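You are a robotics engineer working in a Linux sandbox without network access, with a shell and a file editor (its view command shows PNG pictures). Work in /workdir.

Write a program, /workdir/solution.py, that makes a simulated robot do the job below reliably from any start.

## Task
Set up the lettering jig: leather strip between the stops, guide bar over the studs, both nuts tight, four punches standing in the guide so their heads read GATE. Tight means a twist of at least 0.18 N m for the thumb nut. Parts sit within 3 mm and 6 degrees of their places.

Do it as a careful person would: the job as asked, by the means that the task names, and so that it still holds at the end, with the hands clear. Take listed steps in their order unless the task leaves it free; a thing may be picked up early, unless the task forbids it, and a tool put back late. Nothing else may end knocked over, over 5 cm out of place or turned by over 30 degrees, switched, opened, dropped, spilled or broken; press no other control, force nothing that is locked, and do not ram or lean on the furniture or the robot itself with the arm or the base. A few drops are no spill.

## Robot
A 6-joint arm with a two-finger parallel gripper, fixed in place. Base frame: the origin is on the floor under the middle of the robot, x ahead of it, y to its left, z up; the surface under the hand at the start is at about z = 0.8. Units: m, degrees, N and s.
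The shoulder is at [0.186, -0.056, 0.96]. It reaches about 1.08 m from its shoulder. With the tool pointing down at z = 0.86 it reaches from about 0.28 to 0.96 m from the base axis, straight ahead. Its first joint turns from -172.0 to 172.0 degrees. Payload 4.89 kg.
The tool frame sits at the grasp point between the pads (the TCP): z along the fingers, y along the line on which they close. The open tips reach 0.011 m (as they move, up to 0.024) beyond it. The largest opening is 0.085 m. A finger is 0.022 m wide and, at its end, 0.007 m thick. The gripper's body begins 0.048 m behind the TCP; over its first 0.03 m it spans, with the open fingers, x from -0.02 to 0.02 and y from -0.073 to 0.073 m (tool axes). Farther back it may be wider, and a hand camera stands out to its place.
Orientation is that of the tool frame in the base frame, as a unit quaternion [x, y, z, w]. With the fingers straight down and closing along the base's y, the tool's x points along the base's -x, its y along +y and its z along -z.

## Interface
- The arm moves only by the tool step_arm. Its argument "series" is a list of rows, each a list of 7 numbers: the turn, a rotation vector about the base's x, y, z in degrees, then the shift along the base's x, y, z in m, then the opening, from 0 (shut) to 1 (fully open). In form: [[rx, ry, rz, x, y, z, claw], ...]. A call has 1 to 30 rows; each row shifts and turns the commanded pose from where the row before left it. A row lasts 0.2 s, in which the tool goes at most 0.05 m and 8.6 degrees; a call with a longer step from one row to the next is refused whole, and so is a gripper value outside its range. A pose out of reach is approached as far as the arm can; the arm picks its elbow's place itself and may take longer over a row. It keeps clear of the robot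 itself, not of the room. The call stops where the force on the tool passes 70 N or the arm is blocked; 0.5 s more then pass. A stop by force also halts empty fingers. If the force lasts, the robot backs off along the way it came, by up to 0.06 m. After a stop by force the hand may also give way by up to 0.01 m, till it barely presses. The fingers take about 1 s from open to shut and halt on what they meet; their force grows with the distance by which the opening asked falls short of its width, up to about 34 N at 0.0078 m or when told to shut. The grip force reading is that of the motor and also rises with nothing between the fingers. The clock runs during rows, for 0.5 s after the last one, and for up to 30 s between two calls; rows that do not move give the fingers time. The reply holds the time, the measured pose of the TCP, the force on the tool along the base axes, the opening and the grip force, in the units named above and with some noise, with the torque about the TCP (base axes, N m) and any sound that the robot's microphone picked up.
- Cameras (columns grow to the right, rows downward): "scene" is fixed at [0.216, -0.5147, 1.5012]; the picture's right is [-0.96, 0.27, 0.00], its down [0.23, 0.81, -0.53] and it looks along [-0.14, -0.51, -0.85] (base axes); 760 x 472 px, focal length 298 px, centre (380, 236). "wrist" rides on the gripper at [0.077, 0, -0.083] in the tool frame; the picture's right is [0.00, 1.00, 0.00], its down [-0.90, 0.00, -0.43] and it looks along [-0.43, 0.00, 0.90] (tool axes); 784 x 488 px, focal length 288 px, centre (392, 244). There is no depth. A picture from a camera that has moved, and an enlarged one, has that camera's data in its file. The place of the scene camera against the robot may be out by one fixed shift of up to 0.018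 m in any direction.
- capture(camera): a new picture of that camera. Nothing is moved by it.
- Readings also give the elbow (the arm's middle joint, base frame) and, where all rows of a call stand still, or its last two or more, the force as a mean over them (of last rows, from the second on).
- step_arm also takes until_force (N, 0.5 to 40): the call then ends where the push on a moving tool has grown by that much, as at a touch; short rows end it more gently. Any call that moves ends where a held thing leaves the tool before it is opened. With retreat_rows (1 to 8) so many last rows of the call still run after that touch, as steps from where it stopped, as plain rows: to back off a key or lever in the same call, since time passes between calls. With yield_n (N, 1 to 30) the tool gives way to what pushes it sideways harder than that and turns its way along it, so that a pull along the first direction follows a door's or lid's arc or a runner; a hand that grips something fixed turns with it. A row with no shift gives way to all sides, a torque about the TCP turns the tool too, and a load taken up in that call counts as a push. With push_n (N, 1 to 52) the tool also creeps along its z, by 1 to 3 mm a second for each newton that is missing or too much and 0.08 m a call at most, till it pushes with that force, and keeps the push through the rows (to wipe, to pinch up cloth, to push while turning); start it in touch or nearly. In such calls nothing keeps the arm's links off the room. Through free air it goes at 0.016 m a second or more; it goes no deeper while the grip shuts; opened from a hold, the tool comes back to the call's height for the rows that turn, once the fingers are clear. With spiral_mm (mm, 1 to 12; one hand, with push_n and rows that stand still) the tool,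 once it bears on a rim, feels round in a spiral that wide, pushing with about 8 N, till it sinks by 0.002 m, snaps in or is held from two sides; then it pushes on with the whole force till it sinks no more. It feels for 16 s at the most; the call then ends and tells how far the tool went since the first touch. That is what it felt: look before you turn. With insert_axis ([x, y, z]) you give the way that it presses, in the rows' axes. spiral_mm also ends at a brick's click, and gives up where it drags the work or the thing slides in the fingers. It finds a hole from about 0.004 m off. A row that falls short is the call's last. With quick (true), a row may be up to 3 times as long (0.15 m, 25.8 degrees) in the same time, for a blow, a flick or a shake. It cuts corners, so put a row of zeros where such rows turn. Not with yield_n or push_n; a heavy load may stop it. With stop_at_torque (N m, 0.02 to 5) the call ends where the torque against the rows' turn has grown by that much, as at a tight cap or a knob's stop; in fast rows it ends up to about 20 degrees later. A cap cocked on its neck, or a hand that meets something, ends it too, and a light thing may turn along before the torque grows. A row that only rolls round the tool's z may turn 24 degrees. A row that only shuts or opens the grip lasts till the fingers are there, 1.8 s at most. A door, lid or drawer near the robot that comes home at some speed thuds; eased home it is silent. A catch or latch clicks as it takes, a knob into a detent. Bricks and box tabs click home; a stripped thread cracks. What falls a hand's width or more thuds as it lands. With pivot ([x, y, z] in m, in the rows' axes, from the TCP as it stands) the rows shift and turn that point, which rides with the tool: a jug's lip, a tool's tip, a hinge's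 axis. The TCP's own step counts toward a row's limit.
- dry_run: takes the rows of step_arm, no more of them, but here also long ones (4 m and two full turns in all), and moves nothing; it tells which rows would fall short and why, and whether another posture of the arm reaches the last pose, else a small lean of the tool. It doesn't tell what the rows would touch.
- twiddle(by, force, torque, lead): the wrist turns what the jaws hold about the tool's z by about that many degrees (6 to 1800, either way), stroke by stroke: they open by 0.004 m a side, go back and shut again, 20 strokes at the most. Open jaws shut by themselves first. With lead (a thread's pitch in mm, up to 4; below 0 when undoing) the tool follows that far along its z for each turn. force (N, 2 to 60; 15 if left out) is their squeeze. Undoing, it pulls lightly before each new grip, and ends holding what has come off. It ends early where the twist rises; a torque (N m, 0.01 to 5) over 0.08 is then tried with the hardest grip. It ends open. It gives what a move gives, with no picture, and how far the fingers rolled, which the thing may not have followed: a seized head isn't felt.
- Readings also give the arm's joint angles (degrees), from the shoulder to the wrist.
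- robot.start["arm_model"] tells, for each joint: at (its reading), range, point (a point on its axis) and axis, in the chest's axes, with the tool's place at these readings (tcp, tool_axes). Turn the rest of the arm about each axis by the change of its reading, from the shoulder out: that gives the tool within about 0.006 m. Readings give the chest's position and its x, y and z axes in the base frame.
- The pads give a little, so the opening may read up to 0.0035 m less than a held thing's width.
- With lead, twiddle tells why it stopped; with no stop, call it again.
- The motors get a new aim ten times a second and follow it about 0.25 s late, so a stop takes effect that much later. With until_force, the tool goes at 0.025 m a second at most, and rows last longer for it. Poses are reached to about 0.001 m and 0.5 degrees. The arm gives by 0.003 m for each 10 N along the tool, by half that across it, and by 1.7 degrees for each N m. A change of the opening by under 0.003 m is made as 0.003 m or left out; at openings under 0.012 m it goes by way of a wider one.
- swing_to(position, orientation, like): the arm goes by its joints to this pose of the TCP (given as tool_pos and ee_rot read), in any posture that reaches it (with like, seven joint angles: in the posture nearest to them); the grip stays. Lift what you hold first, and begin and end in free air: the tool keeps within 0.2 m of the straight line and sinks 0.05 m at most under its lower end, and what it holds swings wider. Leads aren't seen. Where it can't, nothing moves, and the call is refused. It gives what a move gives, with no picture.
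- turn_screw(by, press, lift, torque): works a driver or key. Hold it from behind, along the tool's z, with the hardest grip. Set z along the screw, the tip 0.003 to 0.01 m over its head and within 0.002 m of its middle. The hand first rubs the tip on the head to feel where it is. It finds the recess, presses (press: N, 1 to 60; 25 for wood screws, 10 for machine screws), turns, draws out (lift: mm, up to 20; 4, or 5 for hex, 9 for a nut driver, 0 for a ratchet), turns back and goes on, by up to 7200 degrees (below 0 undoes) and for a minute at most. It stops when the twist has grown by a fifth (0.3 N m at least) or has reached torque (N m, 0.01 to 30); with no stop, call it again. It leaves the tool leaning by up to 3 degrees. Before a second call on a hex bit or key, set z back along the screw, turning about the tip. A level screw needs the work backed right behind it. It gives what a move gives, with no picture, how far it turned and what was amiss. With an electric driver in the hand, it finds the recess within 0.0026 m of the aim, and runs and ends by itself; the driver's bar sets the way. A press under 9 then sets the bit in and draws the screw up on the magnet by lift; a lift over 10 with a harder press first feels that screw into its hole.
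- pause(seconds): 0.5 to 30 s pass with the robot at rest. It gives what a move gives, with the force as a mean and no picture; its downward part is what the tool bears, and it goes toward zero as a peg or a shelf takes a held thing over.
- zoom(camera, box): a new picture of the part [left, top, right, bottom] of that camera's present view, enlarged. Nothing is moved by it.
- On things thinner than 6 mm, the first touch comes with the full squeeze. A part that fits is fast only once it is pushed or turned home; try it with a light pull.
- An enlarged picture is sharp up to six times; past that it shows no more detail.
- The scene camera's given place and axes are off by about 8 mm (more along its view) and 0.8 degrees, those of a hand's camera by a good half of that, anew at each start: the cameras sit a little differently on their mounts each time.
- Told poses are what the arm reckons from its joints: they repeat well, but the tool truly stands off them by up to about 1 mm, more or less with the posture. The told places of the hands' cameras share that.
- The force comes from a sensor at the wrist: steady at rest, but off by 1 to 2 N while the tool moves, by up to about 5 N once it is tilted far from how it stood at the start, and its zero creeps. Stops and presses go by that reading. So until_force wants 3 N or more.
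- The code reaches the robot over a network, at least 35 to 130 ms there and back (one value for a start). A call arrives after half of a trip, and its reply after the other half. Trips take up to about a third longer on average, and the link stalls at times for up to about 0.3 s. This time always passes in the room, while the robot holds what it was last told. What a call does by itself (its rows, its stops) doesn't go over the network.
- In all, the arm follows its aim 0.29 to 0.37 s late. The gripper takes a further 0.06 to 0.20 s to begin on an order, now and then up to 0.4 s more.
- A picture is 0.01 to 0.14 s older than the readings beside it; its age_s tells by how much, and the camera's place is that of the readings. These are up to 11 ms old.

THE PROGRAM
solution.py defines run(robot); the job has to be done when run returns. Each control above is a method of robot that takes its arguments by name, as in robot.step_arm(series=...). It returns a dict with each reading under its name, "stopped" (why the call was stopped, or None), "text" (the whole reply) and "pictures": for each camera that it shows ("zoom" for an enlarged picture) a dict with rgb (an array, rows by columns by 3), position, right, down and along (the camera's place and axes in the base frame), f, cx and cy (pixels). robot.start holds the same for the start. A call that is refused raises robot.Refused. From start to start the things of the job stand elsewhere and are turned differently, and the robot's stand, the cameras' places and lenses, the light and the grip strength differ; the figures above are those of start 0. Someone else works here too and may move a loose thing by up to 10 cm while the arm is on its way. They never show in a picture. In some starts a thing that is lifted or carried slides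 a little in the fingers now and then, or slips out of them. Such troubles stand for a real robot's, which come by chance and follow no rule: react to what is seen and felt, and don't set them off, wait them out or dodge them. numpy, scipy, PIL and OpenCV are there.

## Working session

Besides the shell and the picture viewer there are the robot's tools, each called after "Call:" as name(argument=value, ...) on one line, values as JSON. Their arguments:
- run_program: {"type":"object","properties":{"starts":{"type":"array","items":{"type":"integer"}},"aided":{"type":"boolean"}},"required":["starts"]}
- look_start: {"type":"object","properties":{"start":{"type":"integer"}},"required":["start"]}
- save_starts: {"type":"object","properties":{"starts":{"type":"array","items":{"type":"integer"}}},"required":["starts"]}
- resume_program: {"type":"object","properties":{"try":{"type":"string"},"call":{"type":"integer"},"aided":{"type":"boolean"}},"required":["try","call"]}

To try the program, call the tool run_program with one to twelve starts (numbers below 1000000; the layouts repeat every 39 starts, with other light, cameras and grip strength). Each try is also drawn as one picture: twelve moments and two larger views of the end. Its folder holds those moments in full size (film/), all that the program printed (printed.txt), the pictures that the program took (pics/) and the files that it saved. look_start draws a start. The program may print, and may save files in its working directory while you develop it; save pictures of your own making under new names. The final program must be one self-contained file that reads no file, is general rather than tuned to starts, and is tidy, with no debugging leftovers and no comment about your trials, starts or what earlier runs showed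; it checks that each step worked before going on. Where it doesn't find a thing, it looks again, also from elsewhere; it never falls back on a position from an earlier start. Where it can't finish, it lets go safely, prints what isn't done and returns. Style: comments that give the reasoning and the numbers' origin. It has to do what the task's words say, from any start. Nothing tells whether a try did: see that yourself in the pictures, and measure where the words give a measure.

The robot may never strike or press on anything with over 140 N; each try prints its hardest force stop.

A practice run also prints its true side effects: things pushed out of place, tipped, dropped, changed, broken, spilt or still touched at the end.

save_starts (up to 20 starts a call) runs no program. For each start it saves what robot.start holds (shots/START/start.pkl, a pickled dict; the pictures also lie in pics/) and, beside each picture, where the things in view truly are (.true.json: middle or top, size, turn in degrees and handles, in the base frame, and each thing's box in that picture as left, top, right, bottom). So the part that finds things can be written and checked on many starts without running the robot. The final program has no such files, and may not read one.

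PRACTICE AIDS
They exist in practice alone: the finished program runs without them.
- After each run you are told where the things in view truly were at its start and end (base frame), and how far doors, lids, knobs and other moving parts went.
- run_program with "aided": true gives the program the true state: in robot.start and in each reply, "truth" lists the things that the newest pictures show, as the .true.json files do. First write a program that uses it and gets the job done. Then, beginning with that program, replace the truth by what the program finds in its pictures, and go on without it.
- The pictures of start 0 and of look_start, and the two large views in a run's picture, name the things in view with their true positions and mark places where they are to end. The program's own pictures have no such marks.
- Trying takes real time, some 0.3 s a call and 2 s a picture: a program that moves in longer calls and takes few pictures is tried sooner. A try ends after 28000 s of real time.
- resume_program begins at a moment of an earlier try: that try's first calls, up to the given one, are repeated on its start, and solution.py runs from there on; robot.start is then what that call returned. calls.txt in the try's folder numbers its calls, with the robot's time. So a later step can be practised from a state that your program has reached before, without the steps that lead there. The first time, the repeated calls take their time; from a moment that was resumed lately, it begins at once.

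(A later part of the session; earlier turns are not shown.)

```bash
cd /workdir && ls && cat build.sh && wc -l src/* && cat src/a_base.py src/d_hand.py
```

```text
__pycache__
build.sh
dev0.py
drops.py
ed.py
exp1.py
exp2.py
exp3.py
lib.py
m2.py
meas.py
mont.py
ortho.py
pics
runs
sh.py
sheet.py
shots
show.py
solution.py
src
src_011
src_018
start0
t1.py
t10.py
t11.py
t12.py
t2.py
t20.py
t3.py
t30.py
t31.py
t32.py
t33.py
t34.py
t35.py
t36.py
t37.py
t38.py
t4.py
t5.py
t6.py
t7.py
t8.py
t9.py
tab.py
tr.sh
v
x_drop.py
x_r.py
x_tight.py
#!/bin/sh
cd /workdir; if [ "$1" = final ]; then cat src/[a-y]_*.py > solution.py; else cat src/[a-z]_*.py "$@" > solution.py; fi; python3 -m py_compile solution.py && wc -l solution.py
  241 src/a_base.py
  340 src/b_parts.py
  341 src/c_find.py
  197 src/d_hand.py
  272 src/e_bench.py
  277 src/f_handle.py
  226 src/g_job.py
   73 src/z_dev.py
 1967 total
"""Sets up the lettering jig: strip, guide bar, two thumb nuts, punches reading GATE.

Lengths are in metres, angles in degrees, poses are 4 x 4 matrices.
"""
import copy
import itertools
import re
from collections import namedtuple

import cv2
import numpy as np
from scipy.spatial.transform import Rotation

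MM = 1e-3
DESK = 0.8                      # height of the desk, from the task's description


# ---------------------------------------------------------------- geometry

def pose(position=(0, 0, 0), rotation=None):
    T = np.eye(4)
    T[:3, 3] = position
    if rotation is not None:
        T[:3, :3] = rotation
    return T


def turn(rx=0.0, ry=0.0, rz=0.0):
    return pose(rotation=Rotation.from_rotvec([rx, ry, rz], degrees=True).as_matrix())


def shift(x=0.0, y=0.0, z=0.0):
    return pose((x, y, z))


def flat(position, yaw):
    return pose(position) @ turn(rz=yaw)


def downward(position, yaw):
    """Tool pose with the fingers straight down and the camera's side towards yaw."""
    return flat(position, yaw) @ turn(rx=180)


def nudge(v):
    """Pose from a rotation vector (degrees) and a shift (mm)."""
    return pose(np.asarray(v[3:]) * MM) @ turn(*v[:3])


def inv(T):
    return np.linalg.inv(T)


def carry(T, points):
    return np.asarray(points) @ T[:3, :3].T + T[:3, 3]


def unit(v):
    return v / np.linalg.norm(v, axis=-1, keepdims=True)


def wrap(angle, period=360.0):
    return (angle + period / 2) % period - period / 2


def bearing(v):
    return float(np.degrees(np.arctan2(v[1], v[0])))


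def heading(yaw):
    return np.array([np.cos(np.radians(yaw)), np.sin(np.radians(yaw)), 0.0])


def about(pivot, rotation):
    """The motion that turns things about this point."""
    return pose(pivot) @ rotation @ pose(-np.asarray(pivot))


def yaw_of(T):
    return bearing(T[:3, 0])


def tilt_of(T):
    return float(np.degrees(np.arccos(np.clip(T[2, 2], -1, 1))))


def aligned(T, yaw, period):
    """The same pose of a symmetric part, told with its x as near to `yaw` as can be."""
    off = yaw - yaw_of(T)
    return T @ turn(rz=period * round(off / period) if period else off)


def turn_between(A, B):
    """Rotation vector, about the base axes, that takes pose A to pose B."""
    return Rotation.from_matrix(B[:3, :3] @ A[:3, :3].T).as_rotvec(degrees=True)


def apart(A, B):
    """Distance between two poses, seen from above."""
    return float(np.linalg.norm(A[:2, 3] - B[:2, 3]))


Box = namedtuple("Box", "pose lo hi")


def box(lo, hi, at=np.eye(4)):
    """Box from two opposite corners in mm."""
    return Box(at, np.minimum(lo, hi) * MM, np.maximum(lo, hi) * MM)


def placed(T, boxes):
    return [Box(T @ b.pose, b.lo, b.hi) for b in boxes]


def corners(boxes, margin=0.0):
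    return np.vstack([carry(b.pose, list(itertools.product(*zip(b.lo - margin, b.hi + margin))))
                      for b in boxes])


def filled(boxes, step=0.004):
    """Points all through the boxes."""
    grids = [np.meshgrid(*(np.linspace(lo, hi, int((hi - lo) / step) + 2)
                           for lo, hi in zip(b.lo, b.hi))) for b in boxes]
    return np.vstack([carry(b.pose, np.reshape(g, (3, -1)).T) for b, g in zip(boxes, grids)])


def clearance(points, boxes):
    """Each point's distance to the nearest of the boxes; negative inside one."""
    least = np.ones(len(points))
    for b in boxes:
        local = carry(inv(b.pose), points)
        out = np.maximum(b.lo - local, local - b.hi)
        gaps = np.linalg.norm(np.maximum(out, 0), axis=1) + np.minimum(out.max(1), 0)
        least = np.minimum(least, gaps)
    return least


def hidden(eye, points, boxes):
    """Which points lie behind (or inside) any of the boxes, seen from the eye."""
    out = np.zeros(len(points), bool)
    for b in boxes:
        to_box = inv(b.pose)
        start = carry(to_box, eye)
        ray = carry(to_box, points) - start
        ray[np.abs(ray) < 1e-9] = 1e-9
        # Shrunk a little, so that a box does not hide its own edges.
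        t0, t1 = (b.lo + 0.3 * MM - start) / ray, (b.hi - 0.3 * MM - start) / ray
        enter, leave = np.minimum(t0, t1).max(1), np.maximum(t0, t1).min(1)
        out |= (enter < leave) & (enter < 1) & (leave > 0)
    return out


# Maps have cells of 4 mm and go 1.4 m each way from the base; PLAN holds the cells' places.
CELL, CELLS = 0.004, 350
PLAN = np.dstack(np.meshgrid(*[np.arange(-CELLS, CELLS + 1) * CELL] * 2, [DESK], indexing="ij"))


def cells_of(points):
    index = np.rint(points[..., :2] / CELL).astype(int).clip(-CELLS, CELLS) + CELLS
    return index[..., 0], index[..., 1]


def relief(boxes, floor=DESK):
    """Map of the boxes' heights."""
    heights = np.full(PLAN.shape[:2], floor, np.float32)
    if boxes:
        points = filled(boxes, 0.003)
        np.maximum.at(heights, cells_of(points), points[:, 2])
    return heights


def room_in(free):
    """Map of the distance to the nearest cell that is not free."""
    return cv2.distanceTransform(free.astype(np.uint8), cv2.DIST_L2, 5) * CELL


def widened(image, cells):
    return cv2.dilate(image, cv2.getStructuringElement(cv2.MORPH_ELLIPSE, (2 * cells + 1,) * 2))


# ---------------------------------------------------------------- pictures

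class View:
    """A picture with its camera. `mount` corrects the camera's told place."""

    def __init__(self, picture, mount=np.eye(4), blockers=()):
        axes = np.column_stack([picture["right"], picture["down"], picture["along"]])
        self.told = pose(picture["position"], Rotation.from_matrix(axes).as_matrix())
        self.camera = self.told @ mount
        self.f = float(picture["f"])
        # cx and cy count from the picture's corner, array indices from a pixel's middle.
        self.centre = np.array([picture["cx"], picture["cy"]]) - 0.5
        self.rgb = np.asarray(picture["rgb"], np.float32)
        self.smooth = cv2.GaussianBlur(self.rgb, (0, 0), 0.8)
        self.size = np.array(self.rgb.shape[1::-1])
        self.blockers = list(blockers)

    @property
    def eye(self):
        return self.camera[:3, 3]

    def behind(self, boxes):
        """The same view, knowing that these boxes hide things too."""
        view = copy.copy(self)
        view.blockers = self.blockers + list(boxes)
        return view

    def project(self, points):
        q = (np.asarray(points) - self.eye) @ self.camera[:3, :3]
        return q[..., :2] / np.maximum(q[..., 2:], 1e-6) * self.f + self.centre

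    def onto(self, pixels, z):
        """Where the rays through these pixels meet the level z."""
        q = (np.asarray(pixels, float) - self.centre) / self.f
        ray = np.concatenate([q, np.ones_like(q[..., :1])], -1) @ self.camera[:3, :3].T
        return self.eye + ray * (z - self.eye[2]) / np.minimum(ray[..., 2:], -1e-6)

    def inside(self, pixels, margin=2):
        return ((pixels >= margin) & (pixels < self.size - margin)).all(-1)

    def sees(self, points):
        return self.inside(self.project(points)) & ~hidden(self.eye, points, self.blockers)

    def sample(self, pixels):
        grid = np.clip(pixels, -9, 9999).astype(np.float32).reshape(len(pixels), -1, 2)
        colours = cv2.remap(self.smooth, grid, None, cv2.INTER_LINEAR,
                            borderMode=cv2.BORDER_REPLICATE)
        return colours.reshape(*pixels.shape[:-1], 3)

    def colours(self, points):
        """Colours at those of the points that are in sight."""
        points = points[self.sees(points)]
        return self.sample(self.project(points)) if len(points) else np.zeros((0, 3))

    def pixel_size(self, point):
        return float(np.linalg.norm(point - self.eye)) / self.f


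def blueness(rgb):
    """Over 0.25 on the guide bar's paint, around 0 on grey and negative on wood."""
    return (rgb[..., 2] - np.maximum(rgb[..., 0], rgb[..., 1])) / (rgb[..., 2] + 20)


# ---------------------------------------------------------------- the hand

MAX_OPENING = 0.085
# The arm's build, from robot.start["arm_model"]: where its first axis meets the shoulder's
# level, how far the wrist stands to the side of that, upper arm plus forearm, the link
# between the two first wrist joints, and the way from there to the TCP.
SHOULDER = np.array([0.06, 0.0, 0.96])
SIDEWAYS, ARM, WRIST_LINK, TOOL = 0.134, 0.817, 0.1, 0.242
SPARE_REACH = 0.008             # keeps the elbow bent by some 16 degrees


class Trouble(Exception):
    """A step did not work; the message says what was seen or felt."""


class Slip(Trouble):
    """The load has left the fingers."""


Posture = namedtuple("Posture", "first last spare")


def posture(T):
    """The first and the last joint's angle at tool pose T, and the reach to spare.

    The last joint reads 0 with the camera towards the robot; its range ends at 175.
    """
    wrist = carry(T, [0, 0, -TOOL]) - SHOULDER
    first = bearing(wrist) - np.degrees(np.arcsin(min(SIDEWAYS / np.hypot(*wrist[:2]), 1)))
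    side = heading(first + 90)
    link = unit(np.cross(T[:3, 2], side))
    last = np.degrees(np.arctan2(link @ T[:3, 1], -link @ T[:3, 0]))
    return Posture(first, last, ARM - np.linalg.norm(wrist - SIDEWAYS * side - WRIST_LINK * link))


def is_easy(p):
    return abs(p.last) < 165 and p.spare > SPARE_REACH


def yaw_for(point, last=0.0):
    """The yaw of the downward tool over this point at which the last joint reads `last`."""
    return posture(downward(point, 0)).first + 180 - last


def reachable(T, pivot):
    """Pose T, leant outwards about the pivot as far as the arm needs to reach it."""
    side = heading(bearing(pivot - SHOULDER) + 90)
    for lean in range(0, 40, 2):
        leant = about(pivot, turn(*(-lean * side))) @ T
        if posture(leant).spare > SPARE_REACH:
            break
    return leant


def tip_reach(opening):
    """How far the fingertips stand beyond the TCP: they swing on 57 mm links."""
    return np.sqrt(0.0571 ** 2 - (opening / 2 - 0.0049) ** 2) - 0.0321


def finger_boxes(opening):
    """The fingers and their links in the tool frame, a little generously."""
    w, tip = opening / 2 / MM, tip_reach(opening) / MM
    boxes = []
    for s in (1, -1):
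        boxes += [box((-12, s * (w - 0.6), tip + 0.6), (12, s * (w + 8.5), tip - 39)),
                  box((-15, s * (w + 4), tip - 16), (15, s * (w + 15), tip - 45)),
                  box((-20, s * (w + 1), tip - 35), (20, s * (w + 30), tip - 70))]
    return boxes


# The gripper's body and the camera.
HOUSING = [box((-38, -65, -48), (38, 65, -100)), box((52, -25, -68), (104, 25, -120))]


def hand_boxes(opening):
    return finger_boxes(opening) + HOUSING


class Hand:
    """The arm, its gripper and its camera."""

    def __init__(self, robot):
        self.robot = robot
        self.note(robot.start)
        self.aim = self.pose                # the commanded pose
        self.grip = 1.0                     # the commanded opening, 0 to 1
        self.mount = np.eye(4)              # the camera's error on its mount
        self.wide = View(robot.start["pictures"]["wrist"])
        self.camera = inv(self.pose) @ self.wide.told

    def note(self, reply):
        self.pose = pose(reply["tool_pos"], Rotation.from_quat(reply["ee_rot"]).as_matrix())
        self.opening = reply["grip_width"]
        self.stopped = reply["stopped"] or ""

    def step(self, rows, **options):
        self.note(self.robot.step_arm(series=[[*map(float, r), self.grip] for r in rows],
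                                      **options))
        if self.stopped or "push_n" in options:
            self.aim = self.pose
        if "held thing left" in self.stopped:
            raise Slip("it slipped out of the fingers")

    def way_to(self, goal, stride):
        """Poses along the straight way, turning the way that the wrist's range allows."""
        start, end = posture(self.aim), posture(goal)
        spin = wrap(end.first - start.first) - (end.last - start.last)
        lean = turn_between(self.aim, turn(rz=-spin) @ goal)
        way = goal[:3, 3] - self.aim[:3, 3]
        # A row may turn by 8.6 degrees.
        n = int(np.ceil(max(np.linalg.norm(way) / stride,
                            (abs(spin) + np.linalg.norm(lean)) / 8.4, 0.5)))
        return [pose(way * k / n) @ about(self.aim[:3, 3], turn(rz=spin * k / n)
                                          @ turn(*(lean * k / n))) @ self.aim
                for k in range(1, n + 1)]

    def follow(self, way, **options):
        """Goes through the poses, one a row; gives whether it got there without a stop."""
        rows = [[*turn_between(a, b), *(b - a)[:3, 3]] for a, b in zip([self.aim] + way, way)]
        for k in range(0, len(rows), 30):
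            self.step(rows[k:k + 30], **options)
            if self.stopped:
                return False
        self.aim = way[-1]
        return True

    def fly(self, way):
        """A way through free air; the still row at its end lets the arm catch up."""
        if not self.follow(way + way[-1:]):
            raise Trouble(f"the arm was stopped ({self.stopped})")

    def move(self, goal, stride=0.035):
        self.fly(self.way_to(goal, stride))

    def feel(self, goal, force=4.0, stride=0.005):
        """A slow move that ends at a touch; gives whether there was one."""
        return not self.follow(self.way_to(goal, stride), until_force=force)

    def sink(self, goal, short=0.0025):
        """Feels its way down; gives whether it came within `short` of the goal's height.
        The force reading wavers, so a touch counts only if it is felt again."""
        for _ in range(2):
            if self.pose[2, 3] > goal[2, 3] + 0.007 and self.feel(shift(z=0.006) @ goal):
                continue
            self.settle(shift(z=0.006) @ goal, 0.7)
            if not self.feel(goal, stride=0.002) or self.pose[2, 3] < goal[2, 3] + short:
                return True
        return False

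    def settle(self, goal, within=0.5):
        """The joints stick and slip by up to a millimetre, differently at each move: so the
        rest of the way is asked for again until the tool stands `within` so many mm."""
        for _ in range(4):
            if apart(self.pose, goal) < within * MM and abs(turn_between(self.pose, goal)[2]) < 0.4:
                return
            self.aim = self.pose
            self.move(goal)

    def set_opening(self, opening):
        grip = float(np.clip(opening / MAX_OPENING, 0, 1))
        if grip != self.grip:
            self.grip = grip
            self.step([np.zeros(6)])

    def twiddle(self, by, torque, pitch):
        """Turns a nut; gives the twist that stopped it (0 if none did) and the degrees rolled."""
        reply = self.robot.twiddle(by=float(by), force=15, torque=torque, lead=pitch)
        self.note(reply)
        self.aim, self.grip = self.pose, min(self.opening / MAX_OPENING, 1.0)
        if "hold nothing" in self.stopped:
            raise Trouble("there is no nut between the fingers")
        short = re.search(r"at about ([\d.]+) N m", self.stopped)
        twist = float(short[1]) if short else torque * ("twist" in self.stopped)
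        return twist, abs(reply["fingers rolled"])

    def viewpoint(self, target, yaw, distance):
        """Tool pose from which the camera, on the side towards yaw, looks at the target."""
        in_tool = carry(self.camera, [0, 0, distance])
        return reachable(downward(target, yaw) @ pose(-in_tool), target)

    def look(self, points=None):
        """A wrist picture, enlarged as far as it still shows these points."""
        if points is None:
            picture = self.robot.capture(camera="wrist")["pictures"]["wrist"]
        else:
            self.wide.camera = self.pose @ self.camera @ self.mount
            size = self.wide.size
            pixels = np.clip(self.wide.project(points), 0, size)
            # Enlarging more than six times shows no more detail.
            share = np.clip((np.ptp(pixels, axis=0) / size).max(), 1 / 6, 0.99)
            corner = np.clip((pixels.min(0) + pixels.max(0) - share * size) / 2,
                             0, (1 - share) * size)
            frame = [float(v) for v in (*corner, *(corner + share * size))]
            picture = self.robot.zoom(camera="wrist", box=frame)["pictures"]["zoom"]
        return View(picture, self.mount, placed(self.pose, finger_boxes(self.opening)))
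```

```bash
cd /workdir && cat src/e_bench.py
```

```text
# ---------------------------------------------------------------- finding things on the desk

RACK_BLOCK = block(18, 18, 15)  # the rack, 84 x 84 x 20, is four such, each round a punch's foot


class Bench:
    """What is known of the things on the desk, and the looking that keeps it true."""

    def __init__(self, robot):
        self.hand = Hand(robot)
        self.where = {}         # name: Seen
        self.fresh = set()      # names of those measured since anything may have moved them
        self.taken = set()      # names of those that have been in the fingers
        self.lost = {}          # name: the place where it was last seen or held
        self.rack = {}          # letter: the pose of its place in the rack
        self.yaws = {}          # name: the way in which its x last pointed
        self.middle = None      # where to begin a search
        self.bare = np.zeros(PLAN.shape[:2], bool)      # map of where the desk is clear
        self.load = None        # the name of the part in the fingers ...
        self.held = None        # ... and its pose in the tool frame

    # -- room to move in

    def carried(self, tool):
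        return Seen(SHAPES[self.load], tool @ self.held)

    def obstacles(self, *but):
        return ([RACK_BLOCK._replace(pose=T) for T in self.rack.values()]
                + [b for name, seen in self.where.items()
                   if name not in but and name != self.load for b in bulk(seen)])

    def raised(self, T):
        """Tool pose T, lifted until the hand clears all parts by 12 mm."""
        level = max([DESK + (RACK_FLOOR + PUNCH[2]) * MM]
                    + [corners([b])[:, 2].max() for b in self.obstacles()]) + 0.012
        for _ in range(3):
            lowest = corners(placed(T, hand_boxes(self.hand.opening)))[:, 2].min()
            T = shift(z=max(level - lowest, 0)) @ T
            T = reachable(T, carry(T, [0, 0, 0.04]))
        return T

    def rise(self):
        hand = self.hand
        goal = self.raised(hand.aim)
        if goal[2, 3] - hand.aim[2, 3] > 0.002:
            if abs(tilt_of(goal) - tilt_of(hand.aim)) > 0.5:    # clear of the part before it leans
                hand.move(shift(z=min(0.02, goal[2, 3] - hand.aim[2, 3])) @ hand.aim)
            hand.move(goal)

    def travel(self, goal):
        """Takes the empty hand to the goal or, if that lies low, to the clear level over it."""
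        self.rise()
        self.hand.move(self.raised(goal))

    def ferry(self, goal):
        """Takes the load to just over the goal. It goes slowly and no higher than it has to,
        so that it comes to no harm and stays near if it falls."""
        hand = self.hand
        # Unknown things between the parts are flat; the highest is the strip's 10 mm rest.
        ground = widened(relief(self.obstacles(), DESK + 0.012), 3)
        body = filled(hand_boxes(hand.opening) + bulk(self.carried(np.eye(4))), 0.008)
        way = [hand.aim] + hand.way_to(goal, 0.014)
        levels = []
        for T in way:
            points = carry(T, body)
            levels.append(T[2, 3] + (ground[cells_of(points)] + 0.008 - points[:, 2]).max())
        # The arm cuts corners: it is up a row early, and climbs by 15 mm a row at the most.
        rows = np.arange(len(way))
        levels = (levels - 0.015 * np.maximum(np.abs(rows - rows[:, None]) - 1, 0)).max(1)
        way = [reachable(shift(z=level - T[2, 3]) @ T, T[:3, 3]) for T, level in zip(way, levels)]
        hand.fly(hand.way_to(way[0], 0.012) + way)

    def open_place(self):
        """A spot with bare desk all round, well away from high things and easy to reach."""
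        heights = relief(self.obstacles())
        reach = np.linalg.norm((PLAN - SHOULDER)[..., :2], axis=2)
        merit = (room_in(self.bare & (heights < DESK + MM)).clip(0, 0.11)
                 + 0.3 * room_in(heights < DESK + 0.03).clip(0, 0.25)
                 - 0.1 * np.linalg.norm(PLAN - self.middle, axis=2)
                 - 0.3 * (np.abs(reach - 0.55) - 0.07).clip(0) - ~self.bare)
        return PLAN[np.unravel_index(merit.argmax(), merit.shape)]

    # -- looking

    def look(self, points, *subjects):
        """A picture of the points; all known things but its subjects may be in the way."""
        blockers = self.obstacles(*subjects)
        if self.load and self.load not in subjects:
            blockers += bulk(self.carried(self.hand.pose))
        return self.hand.look(points).behind(blockers)

    def free_view(self):
        self.rise()
        self.hand.set_opening(MAX_OPENING)

    def look_round(self, name, points, target, distance, yaws):
        """Pictures of the points from several sides, the nearest side first."""
        hand, views = self.hand, []
        self.free_view()
        ends = [abs(wrap(yaw - yaw_of(hand.aim))) for yaw in (yaws[0], yaws[-1])]
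        for yaw in yaws if ends[0] < ends[1] else yaws[::-1]:
            self.travel(hand.viewpoint(target, yaw, distance))
            views.append(self.look(points, name))
        return views

    def outlooks(self, centre):
        """Goes to one place after another from which to see the desk around `centre`."""
        outward = unit((centre - SHOULDER) * [1, 1, 0])
        left = np.cross([0, 0, 1], outward)
        for out, side in ((0.05, 0), (-0.1, 0.17), (-0.1, -0.17), (0.1, 0.15), (0.1, -0.15)):
            target = np.array([*(centre + out * outward + side * left)[:2], DESK])
            target += outward * max(0.58 - np.linalg.norm((target - SHOULDER)[:2]), 0)
            self.free_view()
            self.travel(self.hand.viewpoint(target, yaw_for(target), 0.44))
            yield self.hand.look(), target

    def twins(self, name):
        """The other known parts that look like this one."""
        return [seen for other, seen in self.where.items()
                if other != name and seen.shape is SHAPES[name]]

    def remember(self, name, seen):
        if name in ("jig", "bar"):      # alike from both ends: their x is kept the same way round
            seen = Seen(seen.shape, aligned(seen.pose, self.yaws.get(name, 0), 180))
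            self.yaws[name] = yaw_of(seen.pose)
        if name in WORD and name not in self.taken and tilt_of(seen.pose) < 3:
            self.note_rack(name, seen.pose)
        self.where[name] = seen

    def note_rack(self, letter, T):
        """A punch that the hand has not touched shows where the rack now is."""
        before = self.rack.setdefault(letter, T)
        if apart(before, T) > 0.008 or abs(turn_between(before, T)[2]) > 12:
            motion = flat((*T[:2, 3], before[2, 3]), yaw_of(T)) @ inv(before)
            self.rack = {other: motion @ place for other, place in self.rack.items()}
            for other in set(self.rack) - self.taken:
                self.where[other] = Seen(A_PUNCH, self.rack[other])
                self.fresh.discard(other)

    def identify(self, name, view, seen):
        """Notes a part that has been measured; gives whether it is the one asked for.
        A standing punch goes by its letter."""
        if seen is None:
            return False
        found = name
        if seen.shape is A_PUNCH and upright(seen):
            found, T = read_letter(view, seen.pose)
            seen = Seen(A_PUNCH, T)
        if found:
            self.remember(found, seen)
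        return found == name

    def spot(self, name, view, centre, radius=0.35):
        """Looks for an upright part in a wide view, and makes sure in enlarged ones."""
        shape = SHAPES[name]
        cell = 0.002 if shape.radius > 0.04 else 0.0012
        found = [Seen(shape, T) for score, T in
                 guesses(view, shape, centre, radius, cell, shape.levels, count=30)
                 if score > 0.52 and 0.3 < apart(T, pose(SHOULDER)) < 1.05
                 and all(apart(T, twin.pose) > 0.014 for twin in self.twins(name))]
        for guess in found[:6]:
            close = self.look(corners(bulk(guess), 0.015), name)
            if self.identify(name, close, measure([close], guess, 0.008)):
                return True
        return False

    def rummage(self, name, place):
        """Looks from three sides for a part that lies anyhow within 0.1 m of the place."""
        shape, centre = SHAPES[name], np.array([*place[:2], DESK + 0.015])
        rim = [centre + (0.11 + shape.radius / 2) * heading(a) for a in range(0, 360, 30)]
        views = self.look_round(name, np.array(rim), centre, 0.33,
                                [yaw_for(centre, last) for last in (-100, 0, 100)])
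        twins = [b for twin in self.twins(name) for b in bulk(twin)]
        fits = [measure_fallen(views, shape, T)
                for T in Scatter(views, shape).find(centre, 0.1, self.obstacles(name), twins)]
        found = []
        for _, seen in sorted(filter(None, fits), key=lambda fit: -fit[0]):
            if all(np.linalg.norm(middle_of(seen) - middle_of(other)) > 0.01 for other in found):
                found.append(seen)
        return found[:3]

    def sightings(self, name):
        """Looks further and further afield, and gives what might be the part."""
        place = self.lost.get(name, self.middle)
        if name in self.lost:
            yield from self.rummage(name, place)
        for view, target in self.outlooks(place):
            if self.spot(name, view, (place + target) / 2):
                yield self.where[name]
        for way in [np.zeros(3)] + [heading(a) for a in range(0, 360, 60)]:
            yield from self.rummage(name, place + 0.16 * way)

    def inspect(self, name):
        """Measures a part from near by; gives whether it was about where last seen."""
        near = self.where[name]
        shape, points = near.shape, corners(bulk(near), 0.018)
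        distance = 0.16 + 0.6 * shape.radius
        if upright(near):
            yaw = yaw_for(top_of(near))
            if shape.radius > 0.04:     # a long part shows best between the fingers
                yaw = yaw_of(aligned(near.pose, yaw, 180))
            views = self.look_round(name, points, top_of(near), distance, [yaw - 30, yaw + 30])
            seen = measure(views, near)
        else:
            target = middle_of(near)
            views = self.look_round(name, points, target, distance + 0.03,
                                    [yaw_for(target, last) for last in (-100, 0, 100)])
            _, seen = measure_fallen(views, shape, near.pose) or (0, None)
        return any(self.identify(name, view, seen) for view in views)

    def locate(self, name):
        """A fresh measure of a part, wherever it now is."""
        if name not in self.where or not (name in self.fresh or self.inspect(name)):
            if name in self.where:
                self.lost[name] = middle_of(self.where.pop(name))
            for self.where[name] in self.sightings(name):
                if self.inspect(name):
                    break
                del self.where[name]
            else:
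                raise Trouble(f"the {name} is nowhere to be seen")
        self.fresh.add(name)
        return self.where[name]

    # -- getting to know the desk

    def find_bar(self, pictures):
        """The bar's blue shows from afar. Failing that, the reach is swept from above."""
        spots = [p for name in ("wrist", "scene") for p in blue_spots(View(pictures[name]))]
        first = bearing(self.hand.pose[:3, 3])
        sweep = [heading(np.clip(first + a, -150, 150)) * 0.6 + [0, 0, DESK]
                 for a in (0, 35, -35, 70, -70, 105, -105, 140, -140)]
        for centre in spots[:3] + sweep:
            view, _ = next(self.outlooks(centre))
            if any(self.spot("bar", view, p, 0.03) for p in blue_spots(view)):
                self.middle = self.where["bar"].pose[:3, 3]
                return
        raise Trouble("the guide bar is nowhere to be seen")

    def calibrate(self):
        """The camera sits up to some 8 mm off its told place. Views of the bar from all
        round agree only with the true one."""
        hand = self.hand
        for _ in range(3):
            views, singles = [], []
            for last, distance, side in ((0, 0.30, 0.09), (120, 0.22, 0), (-40, 0.22, -0.06),
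                                         (-120, 0.22, 0)):
                bar = self.where["bar"]
                target = top_of(bar)
                self.travel(hand.viewpoint(target, yaw_for(target, last), distance) @ shift(y=side))
                views.append(self.look(corners(bulk(bar), 0.025), "bar"))
                singles.append(measure(views[-1:], bar, 0.025))
                if singles[-1] is None:
                    any(self.spot("bar", view, target) for view, _ in self.outlooks(target))
                    break
            else:
                mount, T, error = fit_mount(views, bar_edges, [s.pose for s in singles])
                if error < 0.22:            # mm; a bar that stood still gives about 0.1
                    hand.mount = mount
                    self.remember("bar", Seen(A_BAR, T))
                    return
        raise Trouble("the hand's camera could not be calibrated")

    def survey(self):
        """Notes where the parts are, so that the hand can keep clear of them."""
        for view, target in itertools.islice(self.outlooks(self.middle), 3):
            self.bare |= bare_desk(view, target)
            for name in SHAPES:
                if name not in self.where:
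                    self.spot(name, view, target)
```

```bash
cd /workdir && cat src/f_handle.py
```

```text
# ---------------------------------------------------------------- handling parts

# A way to take a part as it rests: its width between the pads, the fingertips' height over
# its underside, how far from its middle they may sit (all mm), how far the hand may lean,
# and the turn of the pads from its y (degrees).
Grip = namedtuple("Grip", "width tips offsets lean spin", defaults=((0,), 0, 0))
# For each rest of a shape. Only the very first grip fits between the stops, nuts and punches.
GRIPS = {
    A_STRIP: [[Grip(31, -1.5, (0, 12, -12, 25, -25)), Grip(31, -1.5, (38, -38, 48, -48))]],
    A_BAR: [[Grip(30, 4, (0, 12, -12, 25, -25, 40, -40)), Grip(30, 9, (0, 30, -30, 55, -55))]],
    A_NUT: [[Grip(27, 4.5), Grip(27, 9, (0, 5, -5), 10)],
            [Grip(27, 6, (0, 6, -6), 10), Grip(16, 8, (0, 6, -6), 10, 90)],
            [Grip(27, 1.5), Grip(27, 5, (0, 5, -5), 10)]],
    A_PUNCH: [[Grip(14, 30, (0,), 25), Grip(14, 42, (0,), 25)],
              [Grip(14, 2, (0, 9, -9, 18, -18, 26, -26), 25), Grip(14, 7, (0, 12, -12, 24, -24), 25),
               Grip(60, 2, (0, 7, -7), 10, 90)]],
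}
# A quarter turn in the fingers takes the hand from this lean to 55 degrees the other way.
TUMBLE_LEAN = 35
# Where the pads take a toppled part for that (mm towards the end that comes up): a punch
# over its weight, a nut so that the fingertips clear the desk before and after.
TUMBLE_OFFSETS = {(A_PUNCH, 1): 8, (A_NUT, 1): 4.5, (A_NUT, 2): 2.2}

Grasp = namedtuple("Grasp", "tool opening width part working")


def tool_on(T, grip, along=0.0, lean=0.0):
    """The tool's pose on a part that rests in the frame T, leant about the line on which
    the pads close. The pads are 22 mm wide: the further they lean, the nearer to the
    middle comes their lower corner."""
    a = np.radians(lean)
    beyond = 11 * np.sign(a) * (np.cos(a) - np.cos(2 * a))
    return (T @ shift((along - beyond) * MM, 0, (grip.tips + 11 * abs(np.sin(a))) * MM)
            @ turn(ry=lean) @ turn(rx=180) @ shift(z=-tip_reach(grip.width * MM)))


def levelled(T):
    """A tilt that is within the error of measuring is none."""
    return flat(T[:3, 3], yaw_of(T)) if tilt_of(T) < 3 else T


def stances(seen):
    """The number of the rest that a part is nearest to, and the frames in which it has
    that rest, with the turn about its own axis that each of them takes."""
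    shape, T = seen
    rest = min(int(round(tilt_of(T) / 90)), len(shape.rests) - 1)
    step = shape.period or (3 if rest == 1 else 15)
    frames = [(levelled(T @ turn(rz=spin) @ inv(shape.rests[rest])), spin)
              for spin in range(0, 360 if rest == 1 else 180, step)]
    frames.sort(key=lambda frame: round(tilt_of(frame[0])))
    return rest, frames[:1] if rest == 1 else frames


class Handler(Bench):
    """Takes parts up, stands them upright and puts them in their seats."""

    def __init__(self, robot):
        super().__init__(robot)
        self.bumps = []         # boxes where the fingertips have met something unknown
        self.width = None       # of the load, between the pads

    def grasps(self, name):
        """All ways to take a part, each with a cost for its grip, offset and lean."""
        seen = self.where[name]
        rest, frames = stances(seen)
        for rank, grip in enumerate(GRIPS[seen.shape][rest]):
            for (frame, spin), side, along, lean, slack in itertools.product(
                    frames, (0, 180), grip.offsets, range(-grip.lean, grip.lean + 1, 5), (12, 7)):
                tool = tool_on(frame @ turn(rz=grip.spin + side), grip, along, lean)
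                working = rest == rank == 0 and (
                    seen.shape is not A_PUNCH or (spin == 0 and upright(seen)))
                cost = (6 * (rank > 0) + 0.3 * (12 - slack) + 0.1 * abs(along)
                        + 0.15 * abs(lean) + 0.05 * (180 - tilt_of(tool)))
                yield cost, Grasp(tool, (grip.width + slack) * MM, grip.width * MM,
                                  frame @ seen.shape.rests[rest], working)

    def choose_grasp(self, name, seat=None):
        """The grasp with the most room for the hand, the least lean and an easy wrist.
        It is a working one if the part can go to its `seat` in it."""
        T = self.where[name].pose
        near = [b for b in self.obstacles(name) + self.bumps if apart(b.pose, T) < 0.25]
        # Tips that reach a little too deep stop on the desk in good time.
        near.append(Box(np.eye(4), np.array([-2, -2, 0]), np.array([2, 2, DESK - 0.005])))
        hands, best = {}, (np.inf, None)
        for cost, grasp in sorted(self.grasps(name), key=lambda choice: choice[0]):
            postures = [posture(grasp.tool), posture(shift(z=0.02) @ grasp.tool)]
            if cost > best[0] or tilt_of(grasp.tool) < 135 or not all(map(is_easy, postures)):
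                continue
            if seat is not None and grasp.working:
                postures.append(posture(shift(z=0.03) @ seat @ inv(grasp.part) @ grasp.tool))
                grasp = grasp._replace(working=is_easy(postures[-1]))
            if grasp.opening not in hands:
                hands[grasp.opening] = np.vstack([filled(finger_boxes(grasp.opening), 0.005),
                                                  filled(HOUSING, 0.015)])
            crowded = (3 - clearance(carry(grasp.tool, hands[grasp.opening]), near) / MM).clip(0)
            wrist = max(abs(p.last) for p in postures)
            cost += (3 * crowded.max() + 0.1 * crowded.sum() + 12 * (not grasp.working)
                     + 0.02 * wrist + 0.1 * max(wrist - 90, 0))
            if cost < best[0]:
                best = cost, grasp
        if best[1] is None:
            raise Trouble(f"the {name} is out of reach")
        return best[1]

    def reach_down(self, tool, opening):
        hand = self.hand
        self.travel(tool)
        hand.set_opening(opening)
        if not hand.sink(tool):
            for tip in finger_boxes(opening)[::3]:
                self.bumps.append(Box(shift(z=-0.01) @ hand.pose, np.array(
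                    [*tip.lo[:2], tip.hi[2] - 0.01]), tip.hi))
            raise Trouble("the fingers met something on the way down")

    def take(self, name, grasp):
        hand = self.hand
        self.fresh -= {name, "jig"}
        self.reach_down(grasp.tool, grasp.opening)
        # Asking for 8 mm less than the width gives the full squeeze.
        hand.set_opening(grasp.width - 0.009 if grasp.width > 0.021 else 0)
        if abs(hand.opening - grasp.width) > 0.004:
            width = hand.opening
            hand.set_opening(grasp.opening)
            raise Trouble(f"the fingers closed to {width / MM:.0f} mm")
        # The pads draw the part to their middle and turn it square to them.
        x, _, z = carry(inv(hand.pose), grasp.tool[:3, 3])
        self.load, self.width = name, grasp.width
        self.held = shift(x, 0, z) @ inv(grasp.tool) @ grasp.part
        self.taken.add(name)

    def let_go(self):
        hand = self.hand
        self.where[self.load], self.load = self.carried(hand.pose), None
        hand.set_opening(self.width + 0.009)
        self.rise()

    def check_load(self):
        """Measures the load again, as it may have slid; gives the picture. The pads leave
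        it free only to shift along them and to turn about the line between them."""
        hand = self.hand
        if hand.opening < self.width - 0.006:
            raise Slip("it slipped out of the fingers")
        seen = self.carried(hand.pose)
        view = hand.look(corners(bulk(seen), 0.025))
        views, freedom = [view.behind(self.obstacles(*SHAPES))], (0.5, 3, 0.5, 3, 0.5, 1.5)
        best = refine(views, seen.shape.body, seen.pose, freedom)
        if best.support < 0.8:
            pads = carry(hand.pose, [0, 0, tip_reach(hand.opening) - 0.008])
            for swing, x, z in itertools.product((0, -6, 6, -14, 14), (0, -5, 5), (0, 4, 9)):
                slid = about(pads, turn(*(swing * hand.pose[:3, 1]))) @ seen.pose
                slid = pose(hand.pose[:3, :3] @ [x * MM, 0, z * MM]) @ slid
                fit = refine(views, seen.shape.body, slid, freedom)
                if fit.support > best.support + 0.03:
                    best = fit
        if best.support > 0.6:
            self.held = inv(hand.pose) @ best.pose
        return view

    # -- setting parts down and standing them up

    def set_down(self, seat):
        """Puts the load on the desk, in this pose."""
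        self.ferry(seat @ inv(self.held))
        self.check_load()
        goal = seat @ inv(self.held)
        self.hand.move(shift(z=0.018) @ goal, 0.01)
        self.hand.sink(shift(z=-0.003) @ goal, 0.005)
        self.let_go()

    def park(self):
        """Puts the load down in the open, resting as it now hangs. Its x goes at right
        angles to the arm: leaning that way, the wrist stays well over the desk."""
        hand, spot = self.hand, self.open_place()
        seen = self.carried(hand.pose)
        rest, frames = stances(seen)
        self.held = self.held @ turn(rz=frames[0][1])
        seats = [flat(spot, yaw_for(spot) + turned) @ seen.shape.rests[rest]
                 for turned in range(90, 450, 180 if rest == 1 else 15)]
        last = posture(hand.pose).last
        self.set_down(min(seats, key=lambda seat: abs(posture(seat @ inv(self.held)).last - last / 2)))

    def find_head(self, letter):
        """Looks at both ends of a lying punch; its head is the one with the white label."""
        T, ends = self.where[letter].pose, []
        for end in (T, T @ A_PUNCH.flip):
            head, out = carry(end, A_PUNCH.top), bearing(end[:3, 2])
            self.travel(self.hand.viewpoint(head + 0.085 * heading(out), out, 0.2))
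            view = self.hand.look(head + corners([block(12, 12, 12, -12)]))
            if read_letter(view, end)[0]:
                ends.append((np.median(view.colours(carry(end, A_PUNCH.face))), len(ends), end))
        if not ends:
            raise Trouble("neither end bears a letter")
        self.where[letter] = Seen(A_PUNCH, max(ends)[2])

    def tumble(self, name):
        """Turns a toppled part that lies in the open a quarter turn towards upright."""
        shape = SHAPES[name]
        if shape is A_PUNCH:
            self.find_head(name)
        rest, frames = stances(self.where[name])
        spot = np.array([*frames[0][0][:2, 3], DESK])
        frame = flat(spot, yaw_of(frames[0][0]) if rest == 1 else yaw_for(spot, 90))
        grip = GRIPS[shape][rest][0]._replace(tips=1)
        self.take(name, Grasp(tool_on(frame, grip, TUMBLE_OFFSETS[shape, rest], TUMBLE_LEAN),
                              (grip.width + 12) * MM, grip.width * MM,
                              frame @ shape.rests[rest], False))
        self.set_down(frame @ shape.rests[rest - 1])

    def fetch(self, name, seat=None):
        """Gets a part into the fingers in a working grasp. One that is toppled, or hemmed
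        in, is first moved into the open and stood upright."""
        for _ in range(4):
            self.locate(name)
            grasp = self.choose_grasp(name, seat)
            self.take(name, grasp)
            if grasp.working:
                return
            self.park()
            for _ in range(stances(self.where[name])[0]):
                put, found = self.where[name].pose, self.locate(name).pose
                if apart(put, found) > 0.07 or abs(put[:3, 2] @ found[:3, 2]) < 0.96:
                    break
                self.tumble(name)
        raise Trouble(f"the {name} does not stay upright")

    # -- seating parts

    def tool_for(self, seat):
        """The tool pose that has the load in this seat."""
        shape = SHAPES[self.load]
        if shape is not A_PUNCH:
            turned = yaw_for(seat[:3, 3]) + yaw_of(turn(rx=180) @ self.held)
            seat = aligned(seat, turned, shape.period)
        return seat @ inv(self.held)

    def gap(self, seat):
        return (self.hand.pose @ self.held)[2, 3] - seat[2, 3]

    def insert(self, base, place, entry):
        """Lowers the load to `place` in the base's frame and lets go; the last `entry` of
        the way is guided by stops, studs or a socket."""
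        hand = self.hand
        for _ in range(3):
            seat = self.where[base].pose @ place
            self.ferry(self.tool_for(seat))
            if hand.feel(shift(z=entry + 0.005) @ self.tool_for(seat)):
                hand.move(shift(z=0.008) @ hand.aim)
            # Load and base in one close picture: the camera's errors cancel.
            view = self.check_load()
            view = view.behind(self.obstacles(base) + bulk(self.carried(hand.pose)))
            shape, T = self.where[base]
            fit = refine([view], shape.edges, T, (0, 0, 0.2, 0.5, 0.5, 0), (1.2, 0.7, 0.5))
            if fit.support < 0.4:       # little of it shows past the load
                raise Trouble(f"the {base} is no longer where it was")
            self.where[base] = Seen(shape, fit.pose)
            seat = fit.pose @ place
            goal = self.tool_for(seat)
            if not hand.feel(shift(z=entry + 0.003) @ goal):
                hand.settle(hand.aim)
                if self.lower(goal, seat, entry):
                    self.let_go()
                    return
        raise Trouble("it does not go into its place")

    def lower(self, goal, seat, entry):
        """Gives whether the load went home. One that only rubs goes on under a firmer push.
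        Where it bears on a rim, or on the shoulder under a stud's thread, the hand feels
        round for the way in."""
        hand = self.hand
        hand.feel(shift(z=-0.003) @ goal, 5, 0.002)
        if self.gap(seat) > 0.004:
            hand.feel(shift(z=-0.003 - self.gap(seat)) @ hand.aim, 10, 0.002)
        if self.gap(seat) > 0.004 and entry > 0.008:
            hand.step([np.zeros(6)] * 5, push_n=8, spiral_mm=2.5, insert_axis=[0, 0, -1])
        return self.gap(seat) < 0.004
```

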